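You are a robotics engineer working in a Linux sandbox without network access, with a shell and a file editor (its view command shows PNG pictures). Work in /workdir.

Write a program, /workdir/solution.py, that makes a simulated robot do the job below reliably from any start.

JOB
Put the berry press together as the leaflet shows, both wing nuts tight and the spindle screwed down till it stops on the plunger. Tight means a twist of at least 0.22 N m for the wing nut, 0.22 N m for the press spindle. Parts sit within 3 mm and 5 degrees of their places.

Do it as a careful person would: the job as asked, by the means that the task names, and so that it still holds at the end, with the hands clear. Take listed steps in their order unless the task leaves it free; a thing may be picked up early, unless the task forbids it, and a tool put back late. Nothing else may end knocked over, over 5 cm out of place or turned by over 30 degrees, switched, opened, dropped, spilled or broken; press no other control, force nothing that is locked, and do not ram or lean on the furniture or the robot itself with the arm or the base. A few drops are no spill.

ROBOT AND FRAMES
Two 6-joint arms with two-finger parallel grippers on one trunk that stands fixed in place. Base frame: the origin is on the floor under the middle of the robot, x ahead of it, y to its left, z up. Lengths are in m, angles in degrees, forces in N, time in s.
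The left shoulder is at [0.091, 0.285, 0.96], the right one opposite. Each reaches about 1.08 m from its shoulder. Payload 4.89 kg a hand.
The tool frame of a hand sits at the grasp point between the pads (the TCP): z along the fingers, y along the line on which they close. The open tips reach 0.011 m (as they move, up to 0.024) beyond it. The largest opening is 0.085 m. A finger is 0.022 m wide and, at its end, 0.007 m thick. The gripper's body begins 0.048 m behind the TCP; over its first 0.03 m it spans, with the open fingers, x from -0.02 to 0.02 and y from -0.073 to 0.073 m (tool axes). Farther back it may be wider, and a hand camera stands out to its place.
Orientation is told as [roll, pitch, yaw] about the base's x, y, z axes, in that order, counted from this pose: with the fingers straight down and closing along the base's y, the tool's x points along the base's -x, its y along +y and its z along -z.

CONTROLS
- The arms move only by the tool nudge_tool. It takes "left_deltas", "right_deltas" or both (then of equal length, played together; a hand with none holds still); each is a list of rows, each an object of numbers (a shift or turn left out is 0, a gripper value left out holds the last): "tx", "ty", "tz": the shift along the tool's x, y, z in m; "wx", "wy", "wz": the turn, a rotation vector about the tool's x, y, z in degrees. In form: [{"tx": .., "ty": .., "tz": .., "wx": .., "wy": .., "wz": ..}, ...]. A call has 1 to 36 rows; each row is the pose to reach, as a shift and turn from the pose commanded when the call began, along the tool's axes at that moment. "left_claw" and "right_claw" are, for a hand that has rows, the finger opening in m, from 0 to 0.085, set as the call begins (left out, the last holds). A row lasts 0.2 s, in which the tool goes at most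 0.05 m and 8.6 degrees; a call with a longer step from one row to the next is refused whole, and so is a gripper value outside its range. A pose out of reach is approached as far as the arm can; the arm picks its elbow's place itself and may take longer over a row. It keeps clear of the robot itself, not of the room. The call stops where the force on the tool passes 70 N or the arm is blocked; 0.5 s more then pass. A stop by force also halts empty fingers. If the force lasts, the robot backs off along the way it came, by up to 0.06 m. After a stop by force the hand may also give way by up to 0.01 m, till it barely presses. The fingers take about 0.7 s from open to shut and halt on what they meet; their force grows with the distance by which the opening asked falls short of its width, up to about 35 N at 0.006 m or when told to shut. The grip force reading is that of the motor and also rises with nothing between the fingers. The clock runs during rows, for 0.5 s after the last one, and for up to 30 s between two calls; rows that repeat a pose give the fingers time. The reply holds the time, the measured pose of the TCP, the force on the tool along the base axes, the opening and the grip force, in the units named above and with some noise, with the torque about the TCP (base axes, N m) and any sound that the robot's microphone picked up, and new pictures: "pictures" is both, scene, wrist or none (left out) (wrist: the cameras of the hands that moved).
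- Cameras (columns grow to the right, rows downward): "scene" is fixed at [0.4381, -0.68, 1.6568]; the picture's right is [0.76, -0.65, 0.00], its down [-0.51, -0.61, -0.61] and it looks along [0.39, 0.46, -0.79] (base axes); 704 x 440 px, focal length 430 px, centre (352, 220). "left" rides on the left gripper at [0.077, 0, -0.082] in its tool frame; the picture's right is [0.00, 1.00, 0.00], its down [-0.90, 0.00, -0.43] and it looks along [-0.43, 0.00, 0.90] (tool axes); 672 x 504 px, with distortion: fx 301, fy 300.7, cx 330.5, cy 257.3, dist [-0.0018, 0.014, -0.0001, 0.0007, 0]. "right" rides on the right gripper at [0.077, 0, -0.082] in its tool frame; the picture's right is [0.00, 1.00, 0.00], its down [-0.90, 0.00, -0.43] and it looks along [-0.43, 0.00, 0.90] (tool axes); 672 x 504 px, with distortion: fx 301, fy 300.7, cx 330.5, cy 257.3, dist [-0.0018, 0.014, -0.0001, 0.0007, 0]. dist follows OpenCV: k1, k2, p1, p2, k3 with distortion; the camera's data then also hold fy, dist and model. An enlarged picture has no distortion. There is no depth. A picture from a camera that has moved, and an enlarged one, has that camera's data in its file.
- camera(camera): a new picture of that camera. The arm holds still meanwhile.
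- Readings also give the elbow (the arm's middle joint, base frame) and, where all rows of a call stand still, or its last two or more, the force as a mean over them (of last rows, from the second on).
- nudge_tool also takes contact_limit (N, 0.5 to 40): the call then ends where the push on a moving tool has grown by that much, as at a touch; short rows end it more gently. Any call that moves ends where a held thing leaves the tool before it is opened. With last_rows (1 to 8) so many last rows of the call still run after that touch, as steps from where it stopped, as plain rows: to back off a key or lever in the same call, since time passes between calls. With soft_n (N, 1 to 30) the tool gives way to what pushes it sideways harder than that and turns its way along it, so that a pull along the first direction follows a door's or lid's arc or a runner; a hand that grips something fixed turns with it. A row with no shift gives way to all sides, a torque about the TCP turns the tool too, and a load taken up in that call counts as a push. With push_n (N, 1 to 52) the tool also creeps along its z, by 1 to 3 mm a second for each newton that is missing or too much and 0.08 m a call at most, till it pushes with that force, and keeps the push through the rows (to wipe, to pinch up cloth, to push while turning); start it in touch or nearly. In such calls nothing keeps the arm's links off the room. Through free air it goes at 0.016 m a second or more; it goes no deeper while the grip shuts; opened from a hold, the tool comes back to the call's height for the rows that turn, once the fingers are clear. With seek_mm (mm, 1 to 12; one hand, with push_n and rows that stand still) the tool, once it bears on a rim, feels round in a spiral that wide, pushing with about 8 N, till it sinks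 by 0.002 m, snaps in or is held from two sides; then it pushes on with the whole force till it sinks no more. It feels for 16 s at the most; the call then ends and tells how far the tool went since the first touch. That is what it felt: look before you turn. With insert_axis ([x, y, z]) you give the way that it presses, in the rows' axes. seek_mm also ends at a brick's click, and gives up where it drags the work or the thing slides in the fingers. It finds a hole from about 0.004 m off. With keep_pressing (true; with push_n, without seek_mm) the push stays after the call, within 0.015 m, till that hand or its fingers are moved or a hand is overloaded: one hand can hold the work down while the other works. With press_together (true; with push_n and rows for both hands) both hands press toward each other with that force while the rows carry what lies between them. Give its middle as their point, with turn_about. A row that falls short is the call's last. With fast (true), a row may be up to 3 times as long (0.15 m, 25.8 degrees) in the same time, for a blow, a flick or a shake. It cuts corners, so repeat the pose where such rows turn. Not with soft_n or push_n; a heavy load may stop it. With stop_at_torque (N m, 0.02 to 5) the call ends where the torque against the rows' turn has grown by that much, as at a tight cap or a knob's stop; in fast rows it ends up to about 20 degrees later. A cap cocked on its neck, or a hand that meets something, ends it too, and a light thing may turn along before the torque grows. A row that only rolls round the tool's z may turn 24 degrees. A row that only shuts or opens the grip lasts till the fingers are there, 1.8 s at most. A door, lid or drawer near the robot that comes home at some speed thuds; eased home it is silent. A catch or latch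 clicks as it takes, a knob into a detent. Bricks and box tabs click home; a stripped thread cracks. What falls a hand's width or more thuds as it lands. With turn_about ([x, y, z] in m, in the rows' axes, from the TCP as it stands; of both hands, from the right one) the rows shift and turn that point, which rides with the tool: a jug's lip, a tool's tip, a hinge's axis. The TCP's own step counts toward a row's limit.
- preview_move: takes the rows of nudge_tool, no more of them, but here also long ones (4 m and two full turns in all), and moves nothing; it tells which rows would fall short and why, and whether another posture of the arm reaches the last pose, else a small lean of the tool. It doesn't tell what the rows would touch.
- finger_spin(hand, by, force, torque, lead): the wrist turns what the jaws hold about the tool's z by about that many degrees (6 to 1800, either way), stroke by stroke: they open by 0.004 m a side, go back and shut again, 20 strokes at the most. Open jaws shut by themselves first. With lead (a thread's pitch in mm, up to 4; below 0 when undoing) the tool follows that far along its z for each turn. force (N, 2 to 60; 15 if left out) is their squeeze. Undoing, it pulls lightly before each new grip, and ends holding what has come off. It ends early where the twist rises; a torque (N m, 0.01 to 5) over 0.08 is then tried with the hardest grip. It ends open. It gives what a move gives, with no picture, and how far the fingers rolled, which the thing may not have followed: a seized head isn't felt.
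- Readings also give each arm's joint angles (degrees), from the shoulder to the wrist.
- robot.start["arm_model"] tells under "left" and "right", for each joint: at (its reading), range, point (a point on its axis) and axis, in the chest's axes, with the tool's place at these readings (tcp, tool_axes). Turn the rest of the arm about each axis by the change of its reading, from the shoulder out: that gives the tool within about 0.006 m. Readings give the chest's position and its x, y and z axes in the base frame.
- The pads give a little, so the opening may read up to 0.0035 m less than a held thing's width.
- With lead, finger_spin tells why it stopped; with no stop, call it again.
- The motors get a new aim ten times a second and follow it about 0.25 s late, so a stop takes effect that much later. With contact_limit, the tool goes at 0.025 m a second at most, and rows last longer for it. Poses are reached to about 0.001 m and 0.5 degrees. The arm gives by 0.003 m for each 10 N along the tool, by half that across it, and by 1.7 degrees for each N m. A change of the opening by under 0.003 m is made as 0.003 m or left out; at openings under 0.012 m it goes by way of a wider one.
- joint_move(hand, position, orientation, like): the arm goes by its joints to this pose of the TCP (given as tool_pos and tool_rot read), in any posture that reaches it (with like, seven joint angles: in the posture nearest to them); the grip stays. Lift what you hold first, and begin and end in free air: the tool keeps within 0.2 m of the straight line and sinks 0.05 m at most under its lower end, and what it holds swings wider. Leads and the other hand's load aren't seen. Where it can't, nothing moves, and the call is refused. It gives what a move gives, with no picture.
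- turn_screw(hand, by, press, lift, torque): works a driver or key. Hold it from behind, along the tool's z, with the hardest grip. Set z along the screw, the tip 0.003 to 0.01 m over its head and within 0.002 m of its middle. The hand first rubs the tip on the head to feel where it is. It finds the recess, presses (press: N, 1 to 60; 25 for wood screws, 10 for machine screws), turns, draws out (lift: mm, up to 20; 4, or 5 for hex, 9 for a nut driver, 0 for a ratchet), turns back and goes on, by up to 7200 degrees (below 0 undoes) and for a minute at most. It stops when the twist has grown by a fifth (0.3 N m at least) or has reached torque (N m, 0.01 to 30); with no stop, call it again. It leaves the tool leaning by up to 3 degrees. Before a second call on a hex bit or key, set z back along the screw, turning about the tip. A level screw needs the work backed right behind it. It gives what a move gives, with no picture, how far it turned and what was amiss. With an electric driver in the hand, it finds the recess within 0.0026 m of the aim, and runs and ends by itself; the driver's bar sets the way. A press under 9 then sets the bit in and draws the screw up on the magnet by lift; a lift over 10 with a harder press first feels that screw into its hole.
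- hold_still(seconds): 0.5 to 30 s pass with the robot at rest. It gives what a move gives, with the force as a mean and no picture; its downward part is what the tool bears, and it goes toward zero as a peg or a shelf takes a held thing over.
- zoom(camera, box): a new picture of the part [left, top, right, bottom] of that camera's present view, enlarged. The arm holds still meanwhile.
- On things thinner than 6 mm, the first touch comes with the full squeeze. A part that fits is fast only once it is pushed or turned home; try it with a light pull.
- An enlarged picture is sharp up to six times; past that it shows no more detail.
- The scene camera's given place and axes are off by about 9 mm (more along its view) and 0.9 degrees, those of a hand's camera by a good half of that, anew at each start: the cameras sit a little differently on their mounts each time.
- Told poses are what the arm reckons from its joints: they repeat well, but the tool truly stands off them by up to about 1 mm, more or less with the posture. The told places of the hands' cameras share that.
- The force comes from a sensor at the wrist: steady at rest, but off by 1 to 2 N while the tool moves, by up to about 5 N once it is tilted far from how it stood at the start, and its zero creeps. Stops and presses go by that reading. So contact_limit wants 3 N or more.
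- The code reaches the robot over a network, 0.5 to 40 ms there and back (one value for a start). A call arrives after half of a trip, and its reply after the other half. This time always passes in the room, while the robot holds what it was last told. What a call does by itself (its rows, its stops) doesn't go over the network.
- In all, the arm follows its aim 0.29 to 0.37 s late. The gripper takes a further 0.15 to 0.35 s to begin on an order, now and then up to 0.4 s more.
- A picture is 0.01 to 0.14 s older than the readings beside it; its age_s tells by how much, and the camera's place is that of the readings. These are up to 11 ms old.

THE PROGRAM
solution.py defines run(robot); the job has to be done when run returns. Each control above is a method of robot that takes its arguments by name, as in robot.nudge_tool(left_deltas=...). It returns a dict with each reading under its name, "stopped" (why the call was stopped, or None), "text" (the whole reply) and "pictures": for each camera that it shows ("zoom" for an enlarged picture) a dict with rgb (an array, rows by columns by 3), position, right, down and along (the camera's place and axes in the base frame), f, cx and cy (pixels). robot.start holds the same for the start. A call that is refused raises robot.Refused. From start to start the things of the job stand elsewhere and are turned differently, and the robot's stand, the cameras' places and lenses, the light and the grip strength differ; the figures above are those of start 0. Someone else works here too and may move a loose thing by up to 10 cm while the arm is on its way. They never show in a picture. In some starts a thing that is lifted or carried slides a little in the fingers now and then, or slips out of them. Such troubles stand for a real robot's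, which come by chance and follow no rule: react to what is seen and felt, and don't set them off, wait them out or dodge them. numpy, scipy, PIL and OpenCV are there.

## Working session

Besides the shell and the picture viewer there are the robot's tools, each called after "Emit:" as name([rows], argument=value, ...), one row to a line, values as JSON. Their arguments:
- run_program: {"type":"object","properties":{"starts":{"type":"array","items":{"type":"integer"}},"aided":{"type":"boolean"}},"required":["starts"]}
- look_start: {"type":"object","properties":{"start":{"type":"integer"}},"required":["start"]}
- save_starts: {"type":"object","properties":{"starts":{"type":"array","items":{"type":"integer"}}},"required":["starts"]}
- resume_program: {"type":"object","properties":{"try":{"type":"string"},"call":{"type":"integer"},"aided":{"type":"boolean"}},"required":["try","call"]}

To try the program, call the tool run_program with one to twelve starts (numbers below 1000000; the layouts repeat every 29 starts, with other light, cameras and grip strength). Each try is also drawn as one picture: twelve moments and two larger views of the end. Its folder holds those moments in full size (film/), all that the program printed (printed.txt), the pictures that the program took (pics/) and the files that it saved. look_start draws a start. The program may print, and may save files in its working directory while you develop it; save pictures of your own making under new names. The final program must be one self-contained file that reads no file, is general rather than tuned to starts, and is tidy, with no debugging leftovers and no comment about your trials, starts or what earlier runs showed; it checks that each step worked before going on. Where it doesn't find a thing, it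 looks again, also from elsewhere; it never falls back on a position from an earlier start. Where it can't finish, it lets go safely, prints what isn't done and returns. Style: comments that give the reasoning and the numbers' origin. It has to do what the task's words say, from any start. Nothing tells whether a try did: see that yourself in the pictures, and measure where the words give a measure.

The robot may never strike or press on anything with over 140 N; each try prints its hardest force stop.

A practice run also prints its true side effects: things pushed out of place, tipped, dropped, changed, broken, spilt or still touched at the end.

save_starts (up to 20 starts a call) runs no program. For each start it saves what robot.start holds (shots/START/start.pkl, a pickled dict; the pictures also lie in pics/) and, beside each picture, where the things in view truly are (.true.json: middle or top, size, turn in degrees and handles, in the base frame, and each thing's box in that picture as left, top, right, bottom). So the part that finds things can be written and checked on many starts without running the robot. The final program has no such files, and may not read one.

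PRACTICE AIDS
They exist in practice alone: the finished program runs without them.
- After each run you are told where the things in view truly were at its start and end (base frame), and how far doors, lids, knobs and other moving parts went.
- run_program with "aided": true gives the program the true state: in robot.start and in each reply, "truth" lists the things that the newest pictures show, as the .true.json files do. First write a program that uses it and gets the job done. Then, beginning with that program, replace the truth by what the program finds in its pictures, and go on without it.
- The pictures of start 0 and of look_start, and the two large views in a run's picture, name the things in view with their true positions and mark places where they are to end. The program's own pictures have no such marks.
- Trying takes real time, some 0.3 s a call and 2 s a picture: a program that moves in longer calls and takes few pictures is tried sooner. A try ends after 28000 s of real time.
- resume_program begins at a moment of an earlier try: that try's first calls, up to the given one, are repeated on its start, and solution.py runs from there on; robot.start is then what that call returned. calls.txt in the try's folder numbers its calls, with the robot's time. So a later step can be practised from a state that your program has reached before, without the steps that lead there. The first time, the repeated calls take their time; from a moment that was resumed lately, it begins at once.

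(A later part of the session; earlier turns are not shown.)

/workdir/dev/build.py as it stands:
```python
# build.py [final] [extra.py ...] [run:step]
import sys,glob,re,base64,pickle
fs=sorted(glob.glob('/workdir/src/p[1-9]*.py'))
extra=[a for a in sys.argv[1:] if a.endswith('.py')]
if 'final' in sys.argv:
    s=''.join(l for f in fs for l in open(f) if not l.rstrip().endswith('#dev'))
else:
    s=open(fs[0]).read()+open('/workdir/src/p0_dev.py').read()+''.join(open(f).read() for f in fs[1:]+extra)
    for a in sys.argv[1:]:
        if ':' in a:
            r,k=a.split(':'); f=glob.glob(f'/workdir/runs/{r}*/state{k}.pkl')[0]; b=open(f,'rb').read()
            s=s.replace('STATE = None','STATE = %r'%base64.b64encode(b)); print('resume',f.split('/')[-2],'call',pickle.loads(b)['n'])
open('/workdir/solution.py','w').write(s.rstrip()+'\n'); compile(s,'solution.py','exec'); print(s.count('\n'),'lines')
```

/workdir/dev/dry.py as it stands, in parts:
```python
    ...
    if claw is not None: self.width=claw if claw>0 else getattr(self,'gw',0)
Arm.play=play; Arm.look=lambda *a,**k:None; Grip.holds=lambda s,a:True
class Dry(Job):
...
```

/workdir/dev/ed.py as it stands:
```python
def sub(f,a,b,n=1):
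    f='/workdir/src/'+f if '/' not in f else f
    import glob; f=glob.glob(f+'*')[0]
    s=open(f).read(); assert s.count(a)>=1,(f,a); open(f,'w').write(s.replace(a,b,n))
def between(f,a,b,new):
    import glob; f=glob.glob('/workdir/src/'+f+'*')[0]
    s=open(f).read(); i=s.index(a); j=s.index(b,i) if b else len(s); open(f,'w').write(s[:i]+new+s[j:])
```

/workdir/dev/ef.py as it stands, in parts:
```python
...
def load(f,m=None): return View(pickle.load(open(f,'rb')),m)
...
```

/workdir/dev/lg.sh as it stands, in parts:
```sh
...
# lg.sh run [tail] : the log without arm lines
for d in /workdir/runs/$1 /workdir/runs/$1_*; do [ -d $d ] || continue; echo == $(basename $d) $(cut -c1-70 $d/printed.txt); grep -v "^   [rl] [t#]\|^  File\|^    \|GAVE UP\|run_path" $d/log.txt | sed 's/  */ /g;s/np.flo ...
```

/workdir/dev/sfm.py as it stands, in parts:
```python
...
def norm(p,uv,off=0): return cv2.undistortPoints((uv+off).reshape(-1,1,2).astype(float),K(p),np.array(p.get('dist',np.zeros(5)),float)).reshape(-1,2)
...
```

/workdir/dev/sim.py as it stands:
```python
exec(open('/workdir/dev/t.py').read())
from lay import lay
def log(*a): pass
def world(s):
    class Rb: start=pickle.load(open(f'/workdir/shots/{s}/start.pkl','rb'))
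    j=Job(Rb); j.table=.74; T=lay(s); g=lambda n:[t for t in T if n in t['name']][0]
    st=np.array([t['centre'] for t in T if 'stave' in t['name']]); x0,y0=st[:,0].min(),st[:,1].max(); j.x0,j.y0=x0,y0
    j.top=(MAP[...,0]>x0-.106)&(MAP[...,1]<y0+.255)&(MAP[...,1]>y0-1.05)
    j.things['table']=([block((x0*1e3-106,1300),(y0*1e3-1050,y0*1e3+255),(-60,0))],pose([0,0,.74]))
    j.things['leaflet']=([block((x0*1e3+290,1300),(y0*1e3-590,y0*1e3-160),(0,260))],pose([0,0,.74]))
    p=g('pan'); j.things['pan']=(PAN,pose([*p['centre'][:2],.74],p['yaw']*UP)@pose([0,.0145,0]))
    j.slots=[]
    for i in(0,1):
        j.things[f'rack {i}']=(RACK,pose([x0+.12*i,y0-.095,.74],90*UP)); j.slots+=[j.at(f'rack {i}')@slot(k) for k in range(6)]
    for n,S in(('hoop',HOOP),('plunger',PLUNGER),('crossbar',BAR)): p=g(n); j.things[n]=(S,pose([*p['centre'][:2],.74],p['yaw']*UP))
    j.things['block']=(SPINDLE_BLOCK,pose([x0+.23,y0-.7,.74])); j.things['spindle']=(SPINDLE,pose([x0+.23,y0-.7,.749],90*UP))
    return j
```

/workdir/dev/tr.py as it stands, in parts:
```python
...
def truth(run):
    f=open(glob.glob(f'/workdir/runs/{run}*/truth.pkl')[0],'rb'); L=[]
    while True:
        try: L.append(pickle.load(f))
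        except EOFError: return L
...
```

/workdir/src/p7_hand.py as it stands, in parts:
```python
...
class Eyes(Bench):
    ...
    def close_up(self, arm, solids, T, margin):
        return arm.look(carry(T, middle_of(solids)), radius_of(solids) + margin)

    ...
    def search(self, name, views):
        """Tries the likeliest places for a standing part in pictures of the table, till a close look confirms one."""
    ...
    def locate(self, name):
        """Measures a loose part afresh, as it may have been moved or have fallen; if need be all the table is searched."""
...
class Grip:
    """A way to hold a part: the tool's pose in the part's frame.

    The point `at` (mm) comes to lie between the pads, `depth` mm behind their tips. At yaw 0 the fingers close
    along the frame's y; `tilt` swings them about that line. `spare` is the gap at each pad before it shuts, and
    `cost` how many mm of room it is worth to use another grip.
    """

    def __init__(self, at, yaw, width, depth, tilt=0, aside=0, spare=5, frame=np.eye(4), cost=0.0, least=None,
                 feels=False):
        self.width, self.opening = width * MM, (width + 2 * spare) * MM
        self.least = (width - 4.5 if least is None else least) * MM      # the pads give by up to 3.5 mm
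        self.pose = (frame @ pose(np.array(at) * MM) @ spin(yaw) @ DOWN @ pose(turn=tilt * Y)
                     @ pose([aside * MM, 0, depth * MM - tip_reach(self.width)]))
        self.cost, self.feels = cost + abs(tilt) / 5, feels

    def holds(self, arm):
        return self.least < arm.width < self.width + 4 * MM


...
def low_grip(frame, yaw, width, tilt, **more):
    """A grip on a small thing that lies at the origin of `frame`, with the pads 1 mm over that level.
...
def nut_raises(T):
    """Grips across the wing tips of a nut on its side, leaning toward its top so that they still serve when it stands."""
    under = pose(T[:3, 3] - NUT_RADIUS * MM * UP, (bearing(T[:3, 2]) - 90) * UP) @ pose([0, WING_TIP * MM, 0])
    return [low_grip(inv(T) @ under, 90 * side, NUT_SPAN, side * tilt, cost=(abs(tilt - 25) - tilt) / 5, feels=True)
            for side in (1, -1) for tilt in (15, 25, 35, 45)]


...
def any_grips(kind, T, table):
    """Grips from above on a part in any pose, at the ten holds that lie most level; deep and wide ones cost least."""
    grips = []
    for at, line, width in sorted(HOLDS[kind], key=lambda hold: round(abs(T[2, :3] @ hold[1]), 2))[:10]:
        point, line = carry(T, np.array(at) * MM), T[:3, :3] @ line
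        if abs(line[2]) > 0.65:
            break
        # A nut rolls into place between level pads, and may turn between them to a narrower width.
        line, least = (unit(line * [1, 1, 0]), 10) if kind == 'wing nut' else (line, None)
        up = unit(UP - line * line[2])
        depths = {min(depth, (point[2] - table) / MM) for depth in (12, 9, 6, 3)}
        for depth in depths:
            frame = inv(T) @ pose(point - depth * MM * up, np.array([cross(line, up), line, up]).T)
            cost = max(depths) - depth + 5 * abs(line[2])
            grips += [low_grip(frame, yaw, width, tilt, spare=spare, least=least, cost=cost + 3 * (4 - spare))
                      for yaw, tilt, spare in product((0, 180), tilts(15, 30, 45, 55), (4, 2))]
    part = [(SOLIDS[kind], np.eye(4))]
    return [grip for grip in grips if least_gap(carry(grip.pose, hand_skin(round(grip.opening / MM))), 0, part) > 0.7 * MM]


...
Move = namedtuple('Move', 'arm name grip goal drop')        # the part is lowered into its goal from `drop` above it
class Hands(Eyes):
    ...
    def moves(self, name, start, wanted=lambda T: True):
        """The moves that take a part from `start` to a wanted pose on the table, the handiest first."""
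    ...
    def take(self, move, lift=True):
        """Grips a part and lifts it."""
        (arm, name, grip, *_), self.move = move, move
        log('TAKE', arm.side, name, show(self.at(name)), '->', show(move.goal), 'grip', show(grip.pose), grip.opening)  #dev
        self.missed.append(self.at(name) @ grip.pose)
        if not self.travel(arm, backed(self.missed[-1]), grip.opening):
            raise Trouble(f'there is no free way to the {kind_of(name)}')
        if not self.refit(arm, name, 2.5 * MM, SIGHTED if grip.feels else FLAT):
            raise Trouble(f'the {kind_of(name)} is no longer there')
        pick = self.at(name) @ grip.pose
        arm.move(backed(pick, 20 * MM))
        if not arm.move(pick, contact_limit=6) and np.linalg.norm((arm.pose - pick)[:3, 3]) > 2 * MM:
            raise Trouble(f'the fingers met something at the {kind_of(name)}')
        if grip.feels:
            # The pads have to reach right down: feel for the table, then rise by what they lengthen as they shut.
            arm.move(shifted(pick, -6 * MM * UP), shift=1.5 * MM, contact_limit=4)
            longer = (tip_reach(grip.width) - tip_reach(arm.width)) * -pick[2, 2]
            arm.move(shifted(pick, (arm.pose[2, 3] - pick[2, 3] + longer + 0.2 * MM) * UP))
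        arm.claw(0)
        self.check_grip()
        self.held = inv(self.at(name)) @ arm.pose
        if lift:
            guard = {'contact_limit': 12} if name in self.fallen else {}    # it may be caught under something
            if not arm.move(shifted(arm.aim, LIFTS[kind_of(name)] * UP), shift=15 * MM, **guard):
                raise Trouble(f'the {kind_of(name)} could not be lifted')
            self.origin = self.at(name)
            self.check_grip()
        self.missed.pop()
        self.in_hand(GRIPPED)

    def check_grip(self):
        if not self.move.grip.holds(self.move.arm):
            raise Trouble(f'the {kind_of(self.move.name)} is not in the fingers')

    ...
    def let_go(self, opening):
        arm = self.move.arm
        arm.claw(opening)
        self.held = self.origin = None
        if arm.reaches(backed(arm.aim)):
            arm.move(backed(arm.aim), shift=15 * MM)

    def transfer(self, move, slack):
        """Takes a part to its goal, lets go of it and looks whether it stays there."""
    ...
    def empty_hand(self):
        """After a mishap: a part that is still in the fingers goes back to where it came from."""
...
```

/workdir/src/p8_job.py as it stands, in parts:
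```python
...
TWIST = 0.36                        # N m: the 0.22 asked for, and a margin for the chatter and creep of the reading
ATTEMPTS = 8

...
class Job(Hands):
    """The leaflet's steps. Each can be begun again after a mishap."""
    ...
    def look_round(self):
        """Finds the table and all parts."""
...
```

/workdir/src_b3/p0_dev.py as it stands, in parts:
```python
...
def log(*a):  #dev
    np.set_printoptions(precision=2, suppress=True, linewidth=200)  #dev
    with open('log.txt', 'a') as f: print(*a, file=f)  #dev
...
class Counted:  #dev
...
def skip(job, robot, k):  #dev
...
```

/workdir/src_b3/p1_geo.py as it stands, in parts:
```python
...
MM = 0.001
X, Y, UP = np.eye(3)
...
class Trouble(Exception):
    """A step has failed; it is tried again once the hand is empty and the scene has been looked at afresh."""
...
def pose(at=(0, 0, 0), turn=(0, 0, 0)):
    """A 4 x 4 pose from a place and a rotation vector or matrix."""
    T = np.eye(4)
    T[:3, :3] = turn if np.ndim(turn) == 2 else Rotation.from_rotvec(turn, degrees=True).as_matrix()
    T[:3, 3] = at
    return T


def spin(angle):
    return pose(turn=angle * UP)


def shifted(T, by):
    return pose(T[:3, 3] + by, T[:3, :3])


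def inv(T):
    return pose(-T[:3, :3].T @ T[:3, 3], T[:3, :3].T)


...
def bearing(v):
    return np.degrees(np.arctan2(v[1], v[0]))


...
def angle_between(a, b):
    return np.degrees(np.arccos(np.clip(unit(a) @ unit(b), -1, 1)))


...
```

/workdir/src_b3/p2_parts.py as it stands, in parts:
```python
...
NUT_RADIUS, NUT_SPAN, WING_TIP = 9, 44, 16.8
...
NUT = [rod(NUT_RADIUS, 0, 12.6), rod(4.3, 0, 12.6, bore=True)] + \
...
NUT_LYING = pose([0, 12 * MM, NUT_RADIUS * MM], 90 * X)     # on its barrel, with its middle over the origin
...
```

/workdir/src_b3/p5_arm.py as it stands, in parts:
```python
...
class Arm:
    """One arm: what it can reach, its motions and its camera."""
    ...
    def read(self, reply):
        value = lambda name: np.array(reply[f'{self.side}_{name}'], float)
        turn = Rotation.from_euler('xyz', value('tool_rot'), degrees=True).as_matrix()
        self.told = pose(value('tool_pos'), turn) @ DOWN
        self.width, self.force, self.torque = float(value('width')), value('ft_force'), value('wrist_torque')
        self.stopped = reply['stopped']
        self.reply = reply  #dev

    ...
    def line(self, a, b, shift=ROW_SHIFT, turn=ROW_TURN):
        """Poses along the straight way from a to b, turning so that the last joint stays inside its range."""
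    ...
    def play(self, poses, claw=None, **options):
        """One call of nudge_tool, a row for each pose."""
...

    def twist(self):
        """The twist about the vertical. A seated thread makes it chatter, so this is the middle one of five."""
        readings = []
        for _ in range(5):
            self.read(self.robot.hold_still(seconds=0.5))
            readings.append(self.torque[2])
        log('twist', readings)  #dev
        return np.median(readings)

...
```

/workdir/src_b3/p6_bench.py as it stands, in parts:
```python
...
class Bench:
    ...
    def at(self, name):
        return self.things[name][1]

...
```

View /workdir/v/a.png

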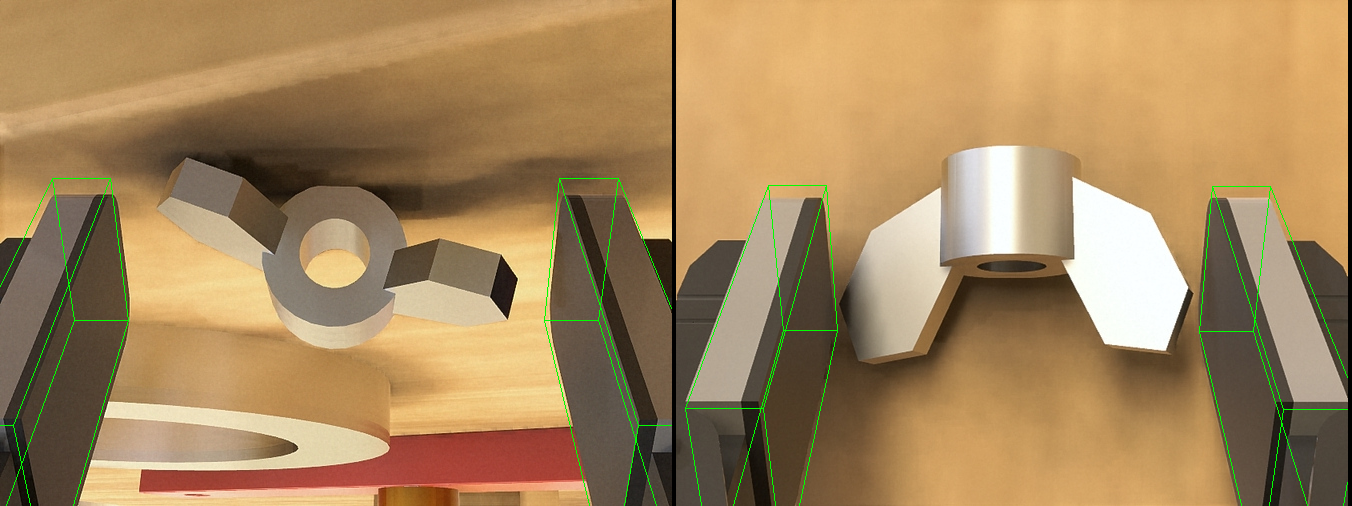

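```bash
cd /workdir; cat > /tmp/e3.py <<'E'
exec(open('/workdir/dev/ed.py').read())
s=open('src/p7_hand.py').read()
i,j=s.index('        if grip.feels:'),s.index('        arm.claw(0)\n        self.check_grip()\n        self.held = inv')
s=s[:i]+'''        if grip.feels:
            arm.touch_down()
'''+s[j:]
open('src/p7_hand.py','w').write(s)
sub('p5','''    def twist(self):''','''    def touch_down(self):
        """Lowers the fingertips onto what is just under them, in steps: the force reads true only at rest."""
        self.play([self.aim] * 2)
        before, start = self.force[2], self.aim
        for depth in range(1, 9):
            self.play([shifted(start, -depth * MM * UP)] * 3)
            if self.force[2] - before > 1.5:
                break

    def twist(self):''')
E
python /tmp/e3.py; cat > dev/x_nut.py <<'E'
def raises(T):
    under = pose(T[:3, 3] - NUT_RADIUS * MM * UP, (bearing(T[:3, 2]) - 90) * UP) @ pose([0, WING_TIP * MM, 0])
    return [low_grip(inv(T) @ under, 90 * side, NUT_SPAN, side * tilt, feels=True) for side in (1, -1) for tilt in (0, 8, 15, 25)]
def run(robot):
    robot = Counted(robot); job = Job(robot)
    skip(job, robot, 0); job.look_round(); skip(job, robot, 1)
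    rng = np.random.default_rng(int(job.at('pan')[0, 3] * 1e4)); t0 = time.time(); tally = []; plain = Arm.claw; V = ['']
    def claw(arm, o):
        if o or not V[0]: return plain(arm, o)
        n = job.close_up(arm, NUT, job.at(name), 8 * MM).n; plain(arm, 37 * MM)
        log('SHUT', V[0], n, [round(arm.width * 1000, 1)])
        if arm.width < 42.5 * MM: raise Trouble('slipped')
    Arm.claw = claw; job.in_hand = lambda *a: None; ok = False
    name = min(('wing nut 0', 'wing nut 1'), key=lambda n: job.at(n)[0, 3])
    for k in range(60):
        if time.time() - t0 > 600: break
        V[0] = ''
        try:
            if not ok: job.fallen.pop(name, None); job.locate(name)
            ok = False; T = job.at(name); roll = np.degrees(np.arcsin(T[2, 0]))
            if T[2, 2] > .9: name = 'wing nut %d' % (1 - int(name[-1])); continue
            takes = [(arm, g) for arm in (job.right, job.left) for _, g in job.takes(arm, name, T, raises(T))] if abs(T[2, 2]) < .2 and abs(roll) > 10 else []
            if len(takes) < 4:
                job.ways = lambda n, s: [(any_grips('wing nut', s, job.table), NUT_LYING @ spin(8))]
                move = next(job.moves(name, T), None); del job.ways
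                if move is None: name = 'wing nut %d' % (1 - int(name[-1])); continue
                log('ANY', 'roll %.0f' % roll, move.grip.width); job.transfer(move, 14 * MM); continue
            takes = [t for t in takes if t[0] is takes[0][0]]
            arm, g = takes[rng.integers(len(takes))]; G = T @ g.pose; V[0] = '%d' % round(angle_between(G[:3, 2], -UP))
            log('TRIAL', arm.side, 'roll %.0f' % roll, 'tool', V[0], 'cam', 'up' if G[2, 0] > 0 else 'down')
            job.take(Move(arm, name, g, T, .02), lift=False); tally.append(V[0] + '+'); job.let_go(g.opening); job.move = None; ok = True
        except (Trouble, ValueError) as e:
            log('MISHAP', e); tally.append(V[0] + ('-' if 'slipped' in str(e) else '?')); job.empty_hand()
    print(*sorted(tally))
E
python dev/build.py dev/x_nut.py
```

```text
2144 lines
```

Emit:
run_program(starts=[1,9,12,2], aided=true)

```text
start 1: the program ran to its end; ended at 818 s after 580 calls; force stops 0; side effects: none; picture: runs/031_start1/film.png
truly, at the start (base frame, m): press pan middle [0.845, -0.159, 0.846], turned -84.0 degrees; oak stave middle [0.7, 0.25, 0.798], turned -90.0 degrees; oak stave middle [0.7, 0.212, 0.798], turned -90.0 degrees; oak stave middle [0.7, 0.174, 0.798], turned -90.0 degrees; oak stave middle [0.7, 0.136, 0.798], turned -90.0 degrees; oak stave middle [0.7, 0.098, 0.798], turned -90.0 degrees; oak stave middle [0.7, 0.06, 0.798], turned -90.0 degrees; oak stave middle [0.82, 0.25, 0.798], turned -90.0 degrees; oak stave middle [0.82, 0.212, 0.798], turned -90.0 degrees; oak stave middle [0.82, 0.174, 0.798], turned -90.0 degrees; oak stave middle [0.82, 0.136, 0.798], turned -90.0 degrees; oak stave middle [0.82, 0.098, 0.798], turned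 -90.0 degrees; oak stave middle [0.82, 0.06, 0.798], turned -90.0 degrees; wooden plunger middle [0.663, -0.548, 0.798], turned -54.0 degrees; top hoop middle [0.729, -0.395, 0.747], turned -85.0 degrees; crossbar middle [0.88, -0.61, 0.753], turned 32.0 degrees
truly, at the end (base frame, m): press pan middle [0.845, -0.159, 0.846], turned -84.0 degrees; oak stave middle [0.7, 0.25, 0.798], turned -90.0 degrees; oak stave middle [0.7, 0.212, 0.798], turned -90.0 degrees; oak stave middle [0.7, 0.174, 0.798], turned -90.0 degrees; oak stave middle [0.7, 0.136, 0.798], turned -90.0 degrees; oak stave middle [0.7, 0.098, 0.798], turned -90.0 degrees; oak stave middle [0.7, 0.06, 0.798], turned -90.0 degrees; oak stave middle [0.82, 0.25, 0.798], turned -90.0 degrees; oak stave middle [0.82, 0.212, 0.798], turned -90.0 degrees; oak stave middle [0.82, 0.174, 0.798], turned -90.0 degrees; oak stave middle [0.82, 0.136, 0.798], turned -90.0 degrees; oak stave middle [0.82, 0.098, 0.798], turned -90.0 degrees; oak stave middle [0.82, 0.06, 0.798], turned -90.0 degrees; wooden plunger middle [0.716, -0.546, 0.798], turned -54.0 degrees; top hoop middle [0.729, -0.395, 0.747], turned -85.0 degrees; crossbar middle [0.88, -0.61, 0.753], turned 32.0 degrees
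0+ 0+ 0+ 0+ 0+ 0+ 15+ 15+ 15+ 15+ 15+ 15+ 15+ 15+ 15+ 15+ 15+ 15+ 25+ 25+ 25+ 25+ 25+ 25+ 25+ 25+ 25+ 25- 8+ 8+ 8+ 8+ 8+ 8+ 8+ 8+ ? ?

start 9: the program ran to its end; ended at 773 s after 532 calls; force stops 0; side effects: none; picture: runs/031_start9/film.png
truly, at the start (base frame, m): press pan middle [0.825, -0.1, 0.846], turned -90.0 degrees; oak stave middle [0.7, 0.3, 0.798], turned -90.0 degrees; oak stave middle [0.7, 0.262, 0.798], turned -90.0 degrees; oak stave middle [0.7, 0.224, 0.798], turned -90.0 degrees; oak stave middle [0.7, 0.186, 0.798], turned -90.0 degrees; oak stave middle [0.7, 0.148, 0.798], turned -90.0 degrees; oak stave middle [0.7, 0.11, 0.798], turned -90.0 degrees; oak stave middle [0.82, 0.3, 0.798], turned -90.0 degrees; oak stave middle [0.82, 0.262, 0.798], turned -90.0 degrees; oak stave middle [0.82, 0.224, 0.798], turned -90.0 degrees; oak stave middle [0.82, 0.186, 0.798], turned -90.0 degrees; oak stave middle [0.82, 0.148, 0.798], turned -90.0 degrees; oak stave middle [0.82, 0.11, 0.798], turned -90.0 degrees; wooden plunger middle [0.787, -0.616, 0.798], turned -117.0 degrees; top hoop middle [0.727, -0.416, 0.747], turned 140.0 degrees; crossbar middle [0.864, -0.393, 0.753], turned -86.0 degrees
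truly, at the end (base frame, m): press pan middle [0.825, -0.1, 0.846], turned -90.0 degrees; oak stave middle [0.7, 0.3, 0.798], turned -90.0 degrees; oak stave middle [0.7, 0.262, 0.798], turned -90.0 degrees; oak stave middle [0.7, 0.224, 0.798], turned -90.0 degrees; oak stave middle [0.7, 0.186, 0.798], turned -90.0 degrees; oak stave middle [0.7, 0.148, 0.798], turned -90.0 degrees; oak stave middle [0.7, 0.11, 0.798], turned -90.0 degrees; oak stave middle [0.82, 0.3, 0.798], turned -90.0 degrees; oak stave middle [0.82, 0.262, 0.798], turned -90.0 degrees; oak stave middle [0.82, 0.224, 0.798], turned -90.0 degrees; oak stave middle [0.82, 0.186, 0.798], turned -90.0 degrees; oak stave middle [0.82, 0.148, 0.798], turned -90.0 degrees; oak stave middle [0.82, 0.11, 0.798], turned -90.0 degrees; wooden plunger middle [0.787, -0.616, 0.798], turned -117.0 degrees; top hoop middle [0.727, -0.416, 0.747], turned 140.0 degrees; crossbar middle [0.864, -0.393, 0.753], turned -86.0 degrees
0+ 0+ 0+ 0+ 0+ 0+ 0+ 15+ 15+ 15+ 15+ 15+ 25+ 25+ 25+ 25+ 25+ 25+ 25+ 8+ 8+ 8+ 8+ 8+ 8+ 8+ 8+ 8+ 8?

start 12: the program ran to its end; ended at 729 s after 500 calls; force stops 0; side effects: none; picture: runs/031_start12/film.png
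truly, at the start (base frame, m): press pan middle [0.875, -0.3, 0.846], turned -90.0 degrees; oak stave middle [0.75, 0.1, 0.798], turned -90.0 degrees; oak stave middle [0.75, 0.062, 0.798], turned -90.0 degrees; oak stave middle [0.75, 0.024, 0.798], turned -90.0 degrees; oak stave middle [0.75, -0.014, 0.798], turned -90.0 degrees; oak stave middle [0.75, -0.052, 0.798], turned -90.0 degrees; oak stave middle [0.75, -0.09, 0.798], turned -90.0 degrees; oak stave middle [0.87, 0.1, 0.798], turned -90.0 degrees; oak stave middle [0.87, 0.062, 0.798], turned -90.0 degrees; oak stave middle [0.87, 0.024, 0.798], turned -90.0 degrees; oak stave middle [0.87, -0.014, 0.798], turned -90.0 degrees; oak stave middle [0.87, -0.052, 0.798], turned -90.0 degrees; oak stave middle [0.87, -0.09, 0.798], turned -90.0 degrees; wooden plunger middle [0.758, -0.711, 0.798], turned 152.0 degrees; top hoop middle [0.813, -0.542, 0.747], turned -173.0 degrees; crossbar middle [0.924, -0.774, 0.753], turned -57.0 degrees
truly, at the end (base frame, m): press pan middle [0.875, -0.3, 0.846], turned -90.0 degrees; oak stave middle [0.75, 0.1, 0.798], turned -90.0 degrees; oak stave middle [0.75, 0.062, 0.798], turned -90.0 degrees; oak stave middle [0.75, 0.024, 0.798], turned -90.0 degrees; oak stave middle [0.75, -0.014, 0.798], turned -90.0 degrees; oak stave middle [0.75, -0.052, 0.798], turned -90.0 degrees; oak stave middle [0.75, -0.09, 0.798], turned -90.0 degrees; oak stave middle [0.87, 0.1, 0.798], turned -90.0 degrees; oak stave middle [0.87, 0.062, 0.798], turned -90.0 degrees; oak stave middle [0.87, 0.024, 0.798], turned -90.0 degrees; oak stave middle [0.87, -0.014, 0.798], turned -90.0 degrees; oak stave middle [0.87, -0.052, 0.798], turned -90.0 degrees; oak stave middle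 [0.87, -0.09, 0.798], turned -90.0 degrees; wooden plunger middle [0.758, -0.711, 0.798], turned 152.0 degrees; top hoop middle [0.813, -0.542, 0.747], turned -173.0 degrees; crossbar middle [0.924, -0.774, 0.753], turned -57.0 degrees
0+ 0+ 0+ 0+ 0+ 0+ 0+ 0+ 0? 15+ 15+ 15+ 15+ 15+ 15+ 15+ 15+ 15? 25+ 25+ 25+ 25- 25- 8+ 8+ 8+ 8+ 8+ 8+ 8+ 8+

start 2: the program ran to its end; ended at 751 s after 530 calls; force stops 0; side effects: none; picture: runs/031_start2/film.png
truly, at the start (base frame, m): press pan middle [0.825, -0.2, 0.846], turned -90.0 degrees; oak stave middle [0.7, 0.2, 0.798], turned -90.0 degrees; oak stave middle [0.7, 0.162, 0.798], turned -90.0 degrees; oak stave middle [0.7, 0.124, 0.798], turned -90.0 degrees; oak stave middle [0.7, 0.086, 0.798], turned -90.0 degrees; oak stave middle [0.7, 0.048, 0.798], turned -90.0 degrees; oak stave middle [0.7, 0.01, 0.798], turned -90.0 degrees; oak stave middle [0.82, 0.2, 0.798], turned -90.0 degrees; oak stave middle [0.82, 0.162, 0.798], turned -90.0 degrees; oak stave middle [0.82, 0.124, 0.798], turned -90.0 degrees; oak stave middle [0.82, 0.086, 0.798], turned -90.0 degrees; oak stave middle [0.82, 0.048, 0.798], turned -90.0 degrees; oak stave middle [0.82, 0.01, 0.798], turned -90.0 degrees; wooden plunger middle [0.742, -0.595, 0.798], turned 172.0 degrees; top hoop middle [0.684, -0.429, 0.747], turned -127.0 degrees; crossbar middle [0.851, -0.582, 0.753], turned 85.0 degrees
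truly, at the end (base frame, m): press pan middle [0.825, -0.2, 0.846], turned -90.0 degrees; oak stave middle [0.7, 0.2, 0.798], turned -90.0 degrees; oak stave middle [0.7, 0.162, 0.798], turned -90.0 degrees; oak stave middle [0.7, 0.124, 0.798], turned -90.0 degrees; oak stave middle [0.7, 0.086, 0.798], turned -90.0 degrees; oak stave middle [0.7, 0.048, 0.798], turned -90.0 degrees; oak stave middle [0.7, 0.01, 0.798], turned -90.0 degrees; oak stave middle [0.82, 0.2, 0.798], turned -90.0 degrees; oak stave middle [0.82, 0.162, 0.798], turned -90.0 degrees; oak stave middle [0.82, 0.124, 0.798], turned -90.0 degrees; oak stave middle [0.82, 0.086, 0.798], turned -90.0 degrees; oak stave middle [0.82, 0.048, 0.798], turned -90.0 degrees; oak stave middle [0.82, 0.01, 0.798], turned -90.0 degrees; wooden plunger middle [0.742, -0.595, 0.798], turned 172.0 degrees; top hoop middle [0.684, -0.429, 0.747], turned -127.0 degrees; crossbar middle [0.851, -0.582, 0.753], turned 85.0 degrees
0+ 0+ 0+ 0+ 0+ 0+ 0+ 0+ 0+ 0+ 0+ 15+ 15+ 15+ 15+ 15+ 15+ 15+ 15+ 15+ 15+ 15+ 25+ 25+ 25+ 25+ 25+ 25+ 8+ 8+ 8+ 8+ 8+ 8+ 8+ 8+ 8+ 8+ 8+ 8? ?
```

```bash
cd /workdir; grep -h "^MISHAP" runs/031*/log.txt | sort | uniq -c; cat > dev/jumps.py <<'E'
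# jumps.py run... : things that changed place between two calls at the same height and turn
import pickle,sys,glob,re,numpy as np
for d in [x for a in sys.argv[1:] for x in sorted(glob.glob(f'/workdir/runs/{a}*'))]:
    try: f=open(d+'/truth.pkl','rb')
    except OSError: continue
    last={}; L=open(d+'/log.txt').read().split('\n')
    while True:
        try: n,p,t=pickle.load(f)
        except EOFError: break
        for x in t:
            if 'stave' in x['name'] or 'nut' in x['name']: continue
            o=last.get(x['name']); c=np.array(x['centre'])
            if o and np.linalg.norm(c-o[1])>.02 and abs(c[2]-o[1][2])<.002 and x['yaw']==o[2] and c[2]<.85:
                print(d[-12:],x['name'],o[0],n,o[1],c)
                for l in L:
                    m=re.match(r'   ([lr]) #(\d+) (t\d+) (\[[^]]*\])',l)
                    if m and o[0]-2<=int(m[2])<=n and n-int(m[2])<6: print('     ',*m.groups())
            last[x['name']]=(n,c,x['yaw'])
E
python dev/jumps.py 031 029 028 027; grep -h "^sight \(plunger\|hoop\|crossbar\)" runs/02[0-8]*/log.txt | awk -F'from last' '{print $2}' | tr -d '[]' | awk '{d=sqrt($1*$1+$2*$2); if(d>15) print}' | head
```

```text
      3 MISHAP slipped
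      1 MISHAP the left arm was stopped: stopped in row 6 (left hand): the held thing left the tool; the commanded pose is now the measured one
      5 MISHAP the wing nut is no longer there
      1 MISHAP the wing nut is not in the fingers
s/031_start1 wooden plunger 55 56 [ 0.663 -0.548  0.798] [ 0.716 -0.546  0.798]
      l 53 t94 [683.2 185.  974.3]
      l 55 t104 [420.1 619.9 940.5]
      r 56 t108 [ 769.2 -391.5  891.7]
s/028_start7 crossbar 513 514 [ 0.798 -0.499  0.753] [ 0.818 -0.595  0.753]
      r 511 t930 [ 786.  -500.2  983.7]
      r 513 t946 [ 785.9 -500.6  983.7]
      r 514 t953 [ 810.  -514.6  807.9]
```

```bash
cd /workdir; for s in 1 9 12 2; do awk '/^ANY/{p=1; printf "%s ", $0; next} /^TRIAL/{p=0} p&&/^TAKE/{match($0,/grip.*/); printf "%s ", substr($0,RSTART,60)} p&&/^in hand/{printf "%s ", $NF} p&&/^(MISHAP|short)/{print substr($0,1,50); p=0}' runs/031_start$s/log.txt | sed 's/  */ /g'; done;  grep -h -B1 "no longer" runs/031*/log.txt | grep refit | sed 's/  */ /g' | cut -c1-110
```

```text
ANY roll -1 0.0363 grip [ -4.5 19.5 13. 23.4 93.7 -102.5] 0.0443 MISHAP the left arm was stopped: stopped in row 6 
ANY roll -0 0.044 grip [ -0.1 16.8 1.9 23.6 -23.4 87.9] 0.052000000000000 MISHAP the wing nut is not in the fingers
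ANY roll -20 0.0235 grip [-0.9 19. 10.9 87.6 -8.8 -7.2] 0.0315 short 0.5
ANY roll 0 0.0363 grip [ 6.9 17. 11.2 75. 9.3 -52.6] 0.0443 short 1.7
ANY roll 1 0.040299999999999996 grip [ 1.4 16.8 7.5 60.4 -49.2 55.1] 0.048299999999999 short 5.1
ANY roll 2 0.0363 grip [ -3.7 19.6 14.4 27.3 97.7 -101.1] 0.0443 short 0.7
ANY roll 17 0.0235 grip [ 5. 16.1 11.8 -17.9 -118.4 117.7] 0.0315 short -0.3
ANY roll -18 0.0235 grip [ -8.2 19. 11.4 -32. 107.9 -109.4] 0.0315 short 0.6
ANY roll -9 0.0235 grip [ -5.3 20.1 11.8 -24.5 114.2 -113.5] 0.0315 MISHAP the wing nut is no longer there
ANY roll 0 0.040299999999999996 grip [ -0.1 19.1 14.9 44.4 77.9 -88.7] 0.048299999999999 short 0.0
refit wing nut 1 81 [ 710. -358.9 748.8 92.1 11.8 37.5] moved [-3.2 3.7 -0.2] 0.09
refit wing nut 1 92 [ 715.8 -352.7 748.6 92.2 2.7 29.2] moved [ 3.1 1.5 -0. ] 0.14
refit wing nut 0 41 [677.7 282.6 749.2 77.5 48.9 36. ] moved [0.6 1.3 0. ] 0.2
refit wing nut 0 50 [ 657.1 -283.4 748.5 88.4 34. 59.3] moved [-3.2 1.5 -0.2] 0.18
refit wing nut 0 47 [ 681.4 -287.6 749. 22.5 -101.6 -87.8] moved [-2.5 -1.3 -0.1] 0.18
```

```bash
cd /workdir; python - <<'E'
import re,glob
for f in sorted(glob.glob('runs/031*/log.txt')+glob.glob('runs/030*/log.txt')+glob.glob('runs/029*/log.txt')+glob.glob('runs/028*/log.txt')):
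    L=open(f).read().split('\n'); out=[]
    for i,l in enumerate(L):
        if l.startswith('TAKE') and 'nut' in l:
            o=float(l.split()[-1])*1000
            if abs(o-54)<.01 or abs(o-30)<.01: continue
            ws=[];res=''
            for m in L[i+1:i+60]:
                if m.startswith(('short','MISHAP','TAKE')): res='ok' if m.startswith('short') else 'GONE' if 'longer' in m else 'FAIL'; break
                r=re.search(r' w ([\d.]+) (c0)?',m)
                if r and (r[2] or ws): ws.append(float(r[1]))
            out.append('%.1f>%s%s'%(o,'/'.join(map(str,ws[:1]+ws[-1:])),res))
    print(f[5:16],*out)
E
```

```text
028_start0/ 44.3>36.5/36.5ok
028_start1/ 44.3>18.4/18.4ok 31.5>20.3/20.0ok 48.3>40.3/40.3ok 52.0>44.0/44.0ok
028_start6/ 48.3>40.1/40.1ok 31.5>13.1/12.7ok 44.3>35.5/34.8ok
028_start7/ 44.3>36.4/36.4ok
029_start1/ 44.3>36.0/36.0ok 44.3>35.5/35.5ok
029_start12 31.5>20.5/20.5ok 44.3>36.3/36.0ok 31.5>22.4/22.4ok
029_start2/ 31.5>21.6/21.6ok 44.3>36.0/36.0ok 48.3>40.4/40.4ok
029_start9/ 44.3>15.6/15.6ok
030_start1/
030_start9/ 44.3>36.5/36.5ok 44.3>13.1/13.1ok 48.3>15.6/15.6ok 52.0>14.4/0.0FAIL 48.3>17.7/17.7ok
031_start1/ 44.3>36.5/0.0FAIL 52.0>0.0/0.0FAIL 31.5>20.8/18.4ok
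031_start12 44.3>36.3/36.3ok 31.5>22.8/22.8ok 31.5>13.2/13.2ok
031_start2/ 31.5>GONE 48.3>40.4/40.4ok
031_start9/ 44.3>15.6/15.6ok 48.3>19.2/19.2ok
```

```bash
cd /workdir; cat > /tmp/e4.py <<'E'
exec(open('/workdir/dev/ed.py').read())
sub('p7','''    along the frame's y; `tilt` swings them about that line. `spare` is the gap at each pad before it shuts, and
    `cost` how many mm of room it is worth to use another grip.
    """

    def __init__(self, at, yaw, width, depth, tilt=0, aside=0, spare=5, frame=np.eye(4), cost=0.0, least=None,
                 feels=False):
        self.width, self.opening = width * MM, (width + 2 * spare) * MM
''','''    along the frame's y; `tilt` swings them about that line. `spare` is the gap at each pad before they close in to
    `shut`; under the width `least` the grip has failed. A grip that `feels` first sets the fingertips on the table.
    `cost` is how many mm of room it is worth to use another grip.
    """

    def __init__(self, at, yaw, width, depth, tilt=0, aside=0, spare=5, frame=np.eye(4), cost=0.0, least=None, shut=0,
                 feels=False):
        self.width, self.opening, self.shut = width * MM, (width + 2 * spare) * MM, shut * MM
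''')
sub('p7','''    """Grips across the wing tips of a nut on its side, leaning toward its top so that they still serve when it stands."""
''','''    """Grips across the wing tips of a nut on its side, leaning toward its top so that they serve when it stands.

    A pad needs 4 mm of hold on a tip, and a wing that rests on the table is only 5 mm high: then it may lean little.
    The fingers close just far enough for their full force, so that a nut that slips is not flung.
    """
''')
sub('p7','''    return [low_grip(inv(T) @ under, 90 * side, NUT_SPAN, side * tilt, cost=(abs(tilt - 25) - tilt) / 5, feels=True)
            for side in (1, -1) for tilt in (15, 25, 35, 45)]''','''    return [low_grip(inv(T) @ under, 90 * side, NUT_SPAN, side * tilt, least=42, shut=NUT_SPAN - 7, feels=True)
            for side in (1, -1) for tilt in ((15, 20) if abs(T[2, 0]) > 0.1 else (15, 20, 27, 35))]''')
sub('p7','''            grips += [low_grip(frame, yaw, width, tilt, spare=spare, least=least, cost=cost + 3 * (4 - spare))
''','''            feels = kind == 'wing nut' and depth > (point[2] - table) / MM - 3
            grips += [low_grip(frame, yaw, width, tilt, spare=spare, least=least, feels=feels,
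                               cost=cost + 3 * (4 - spare))
''')
sub('p7','''        arm.claw(0)
        self.check_grip()
        self.held = inv''','''        arm.claw(grip.shut)
        self.check_grip()
        self.held = inv''')
sub('p8',"ATTEMPTS = 8","ATTEMPTS = 12")
E
python /tmp/e4.py; sed -i 's/if claw is not None: self.width=claw if claw>0 else getattr(self,.gw.,0)/if claw is not None: self.width=claw if claw>0 else getattr(self,"gw",0)/; s/^Arm.play=play;/Arm.touch_down=lambda s:None; Arm.play=play;/' dev/dry.py; python dev/build.py; nproc; (for g in "0 1 2 3 4 5 6" "7 8 9 10 11 12 13" "14 15 16 17 18 19 20" "21 22 23 24 25 26 27 28"; do OMP_NUM_THREADS=1 python dev/dry.py $g > /tmp/dry_${g%% *}.txt 2>&1 & done; wait) ; cat /tmp/dry_{0,7,14,21}.txt | cut -c1-150
```

```text
2117 lines
2
0 None ok +++++++++-+-+-+-+-+rh rp rc lw lw rw lw rw rw rs {'rows': 2936.5, 'calls': 333} 181s
1 None ok ++++++++++++-+rh rp rc rw rw rw lw rw rw rs {'rows': 2477.5, 'calls': 279} 64s
2 None ok +++++++++++++rh rp rc lw rw rw rw rw rw rs {'rows': 2374.5, 'calls': 267} 84s
3 None ok +++++++++++++rh rp rc lw rw rw rw rw rs {'rows': 2290.0, 'calls': 248} 93s
4 None ok ++++++++++-+-+rh rp rc lw lw rw lw rw rw rs {'rows': 2464.0, 'calls': 276} 71s
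5 None ok +++++++++++++rh rp rc lw rw lw rw rw rs {'rows': 2200.0, 'calls': 250} 28s
6 None ok ++++++++++++-+rh rp rc rw rw rw lw rw rw rs {'rows': 2437.5, 'calls': 279} 39s
7 None ok ++++++++++++-+rh rp rc lw rw rw lw rw rw rs {'rows': 2481.5, 'calls': 283} 88s
8 None ok ++++++++++++-+rh rp rc lw rw rw lw rw rs {'rows': 2317.5, 'calls': 267} 64s
9 None ok +++++++++++-+-+rh rp rc lw rw lw rw rs {'rows': 2373.0, 'calls': 268} 57s
10 None ok +++++++++++++rh rp rc lw rw rw lw rw rs {'rows': 2216.5, 'calls': 255} 96s
11 None ok ++++++++++-+-+-+rh rp rc lw rw rw rw rw rs {'rows': 2561.0, 'calls': 290} 74s
12 None ok ++++++++++++rh rp rc rw rw rw lw rw rs {'rows': 2213.0, 'calls': 246} 49s
13 None ok +++++++++++-+-+rh rp rc lw rw lw rw rs {'rows': 2517.5, 'calls': 273} 79s
14 None ok +++++++++++++rh rp rc lw rw lw rw rs {'rows': 2202.5, 'calls': 243} 68s
15 None ok ++++++++++++-+rh rp rc lw rw lw rw rw rs {'rows': 2365.0, 'calls': 270} 99s
16 None ok +++++++++-+-+-+-+-+rh rp rc lw rw rw lw rw rw rs {'rows': 2956.5, 'calls': 333} 111s
17 None ok ++++++++++++rh rp rc rw rw rw lw rw rs {'rows': 2150.0, 'calls': 244} 50s
18 None ok +++++++++++++rh rp rc lw rw rw rw rw rs {'rows': 2196.5, 'calls': 255} 69s
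19 None ok +++++++++++++rh rp rc lw rw lw rw rs {'rows': 2130.5, 'calls': 243} 46s
20 None ok ++++++++++++rh rp rc lw lw rw rw rw rw rs {'rows': 2187.5, 'calls': 249} 63s
21 None ok ++++++++++++-+rh rp rc lw rw rw lw rw rw rs {'rows': 2449.0, 'calls': 282} 112s
22 None ok +++++++++++++rh rp rc lw lw rw lw rw rw rs {'rows': 2309.5, 'calls': 263} 82s
23 None ok +++++++++++-+-+rh rp rc lw rw lw rw rw rs {'rows': 2477.0, 'calls': 278} 76s
24 None ok ++++++++++++rh rp rc lw rw rw rw rw rs {'rows': 2020.0, 'calls': 238} 60s
25 None ok ++++++++++-+-+-+rh rp rc lw rw rw lw rw rs {'rows': 2527.0, 'calls': 290} 87s
26 None ok +++++++++++++rh rp rc lw rw rw rw rw rw rs {'rows': 2244.5, 'calls': 267} 79s
27 None ok +++++++++++++rh rp rc rw rw rw rw rw rs {'rows': 2312.0, 'calls': 254} 32s
28 None ok ++++++++++++-+rh rp rc lw rw lw rw rs {'rows': 2215.5, 'calls': 247} 22s
```

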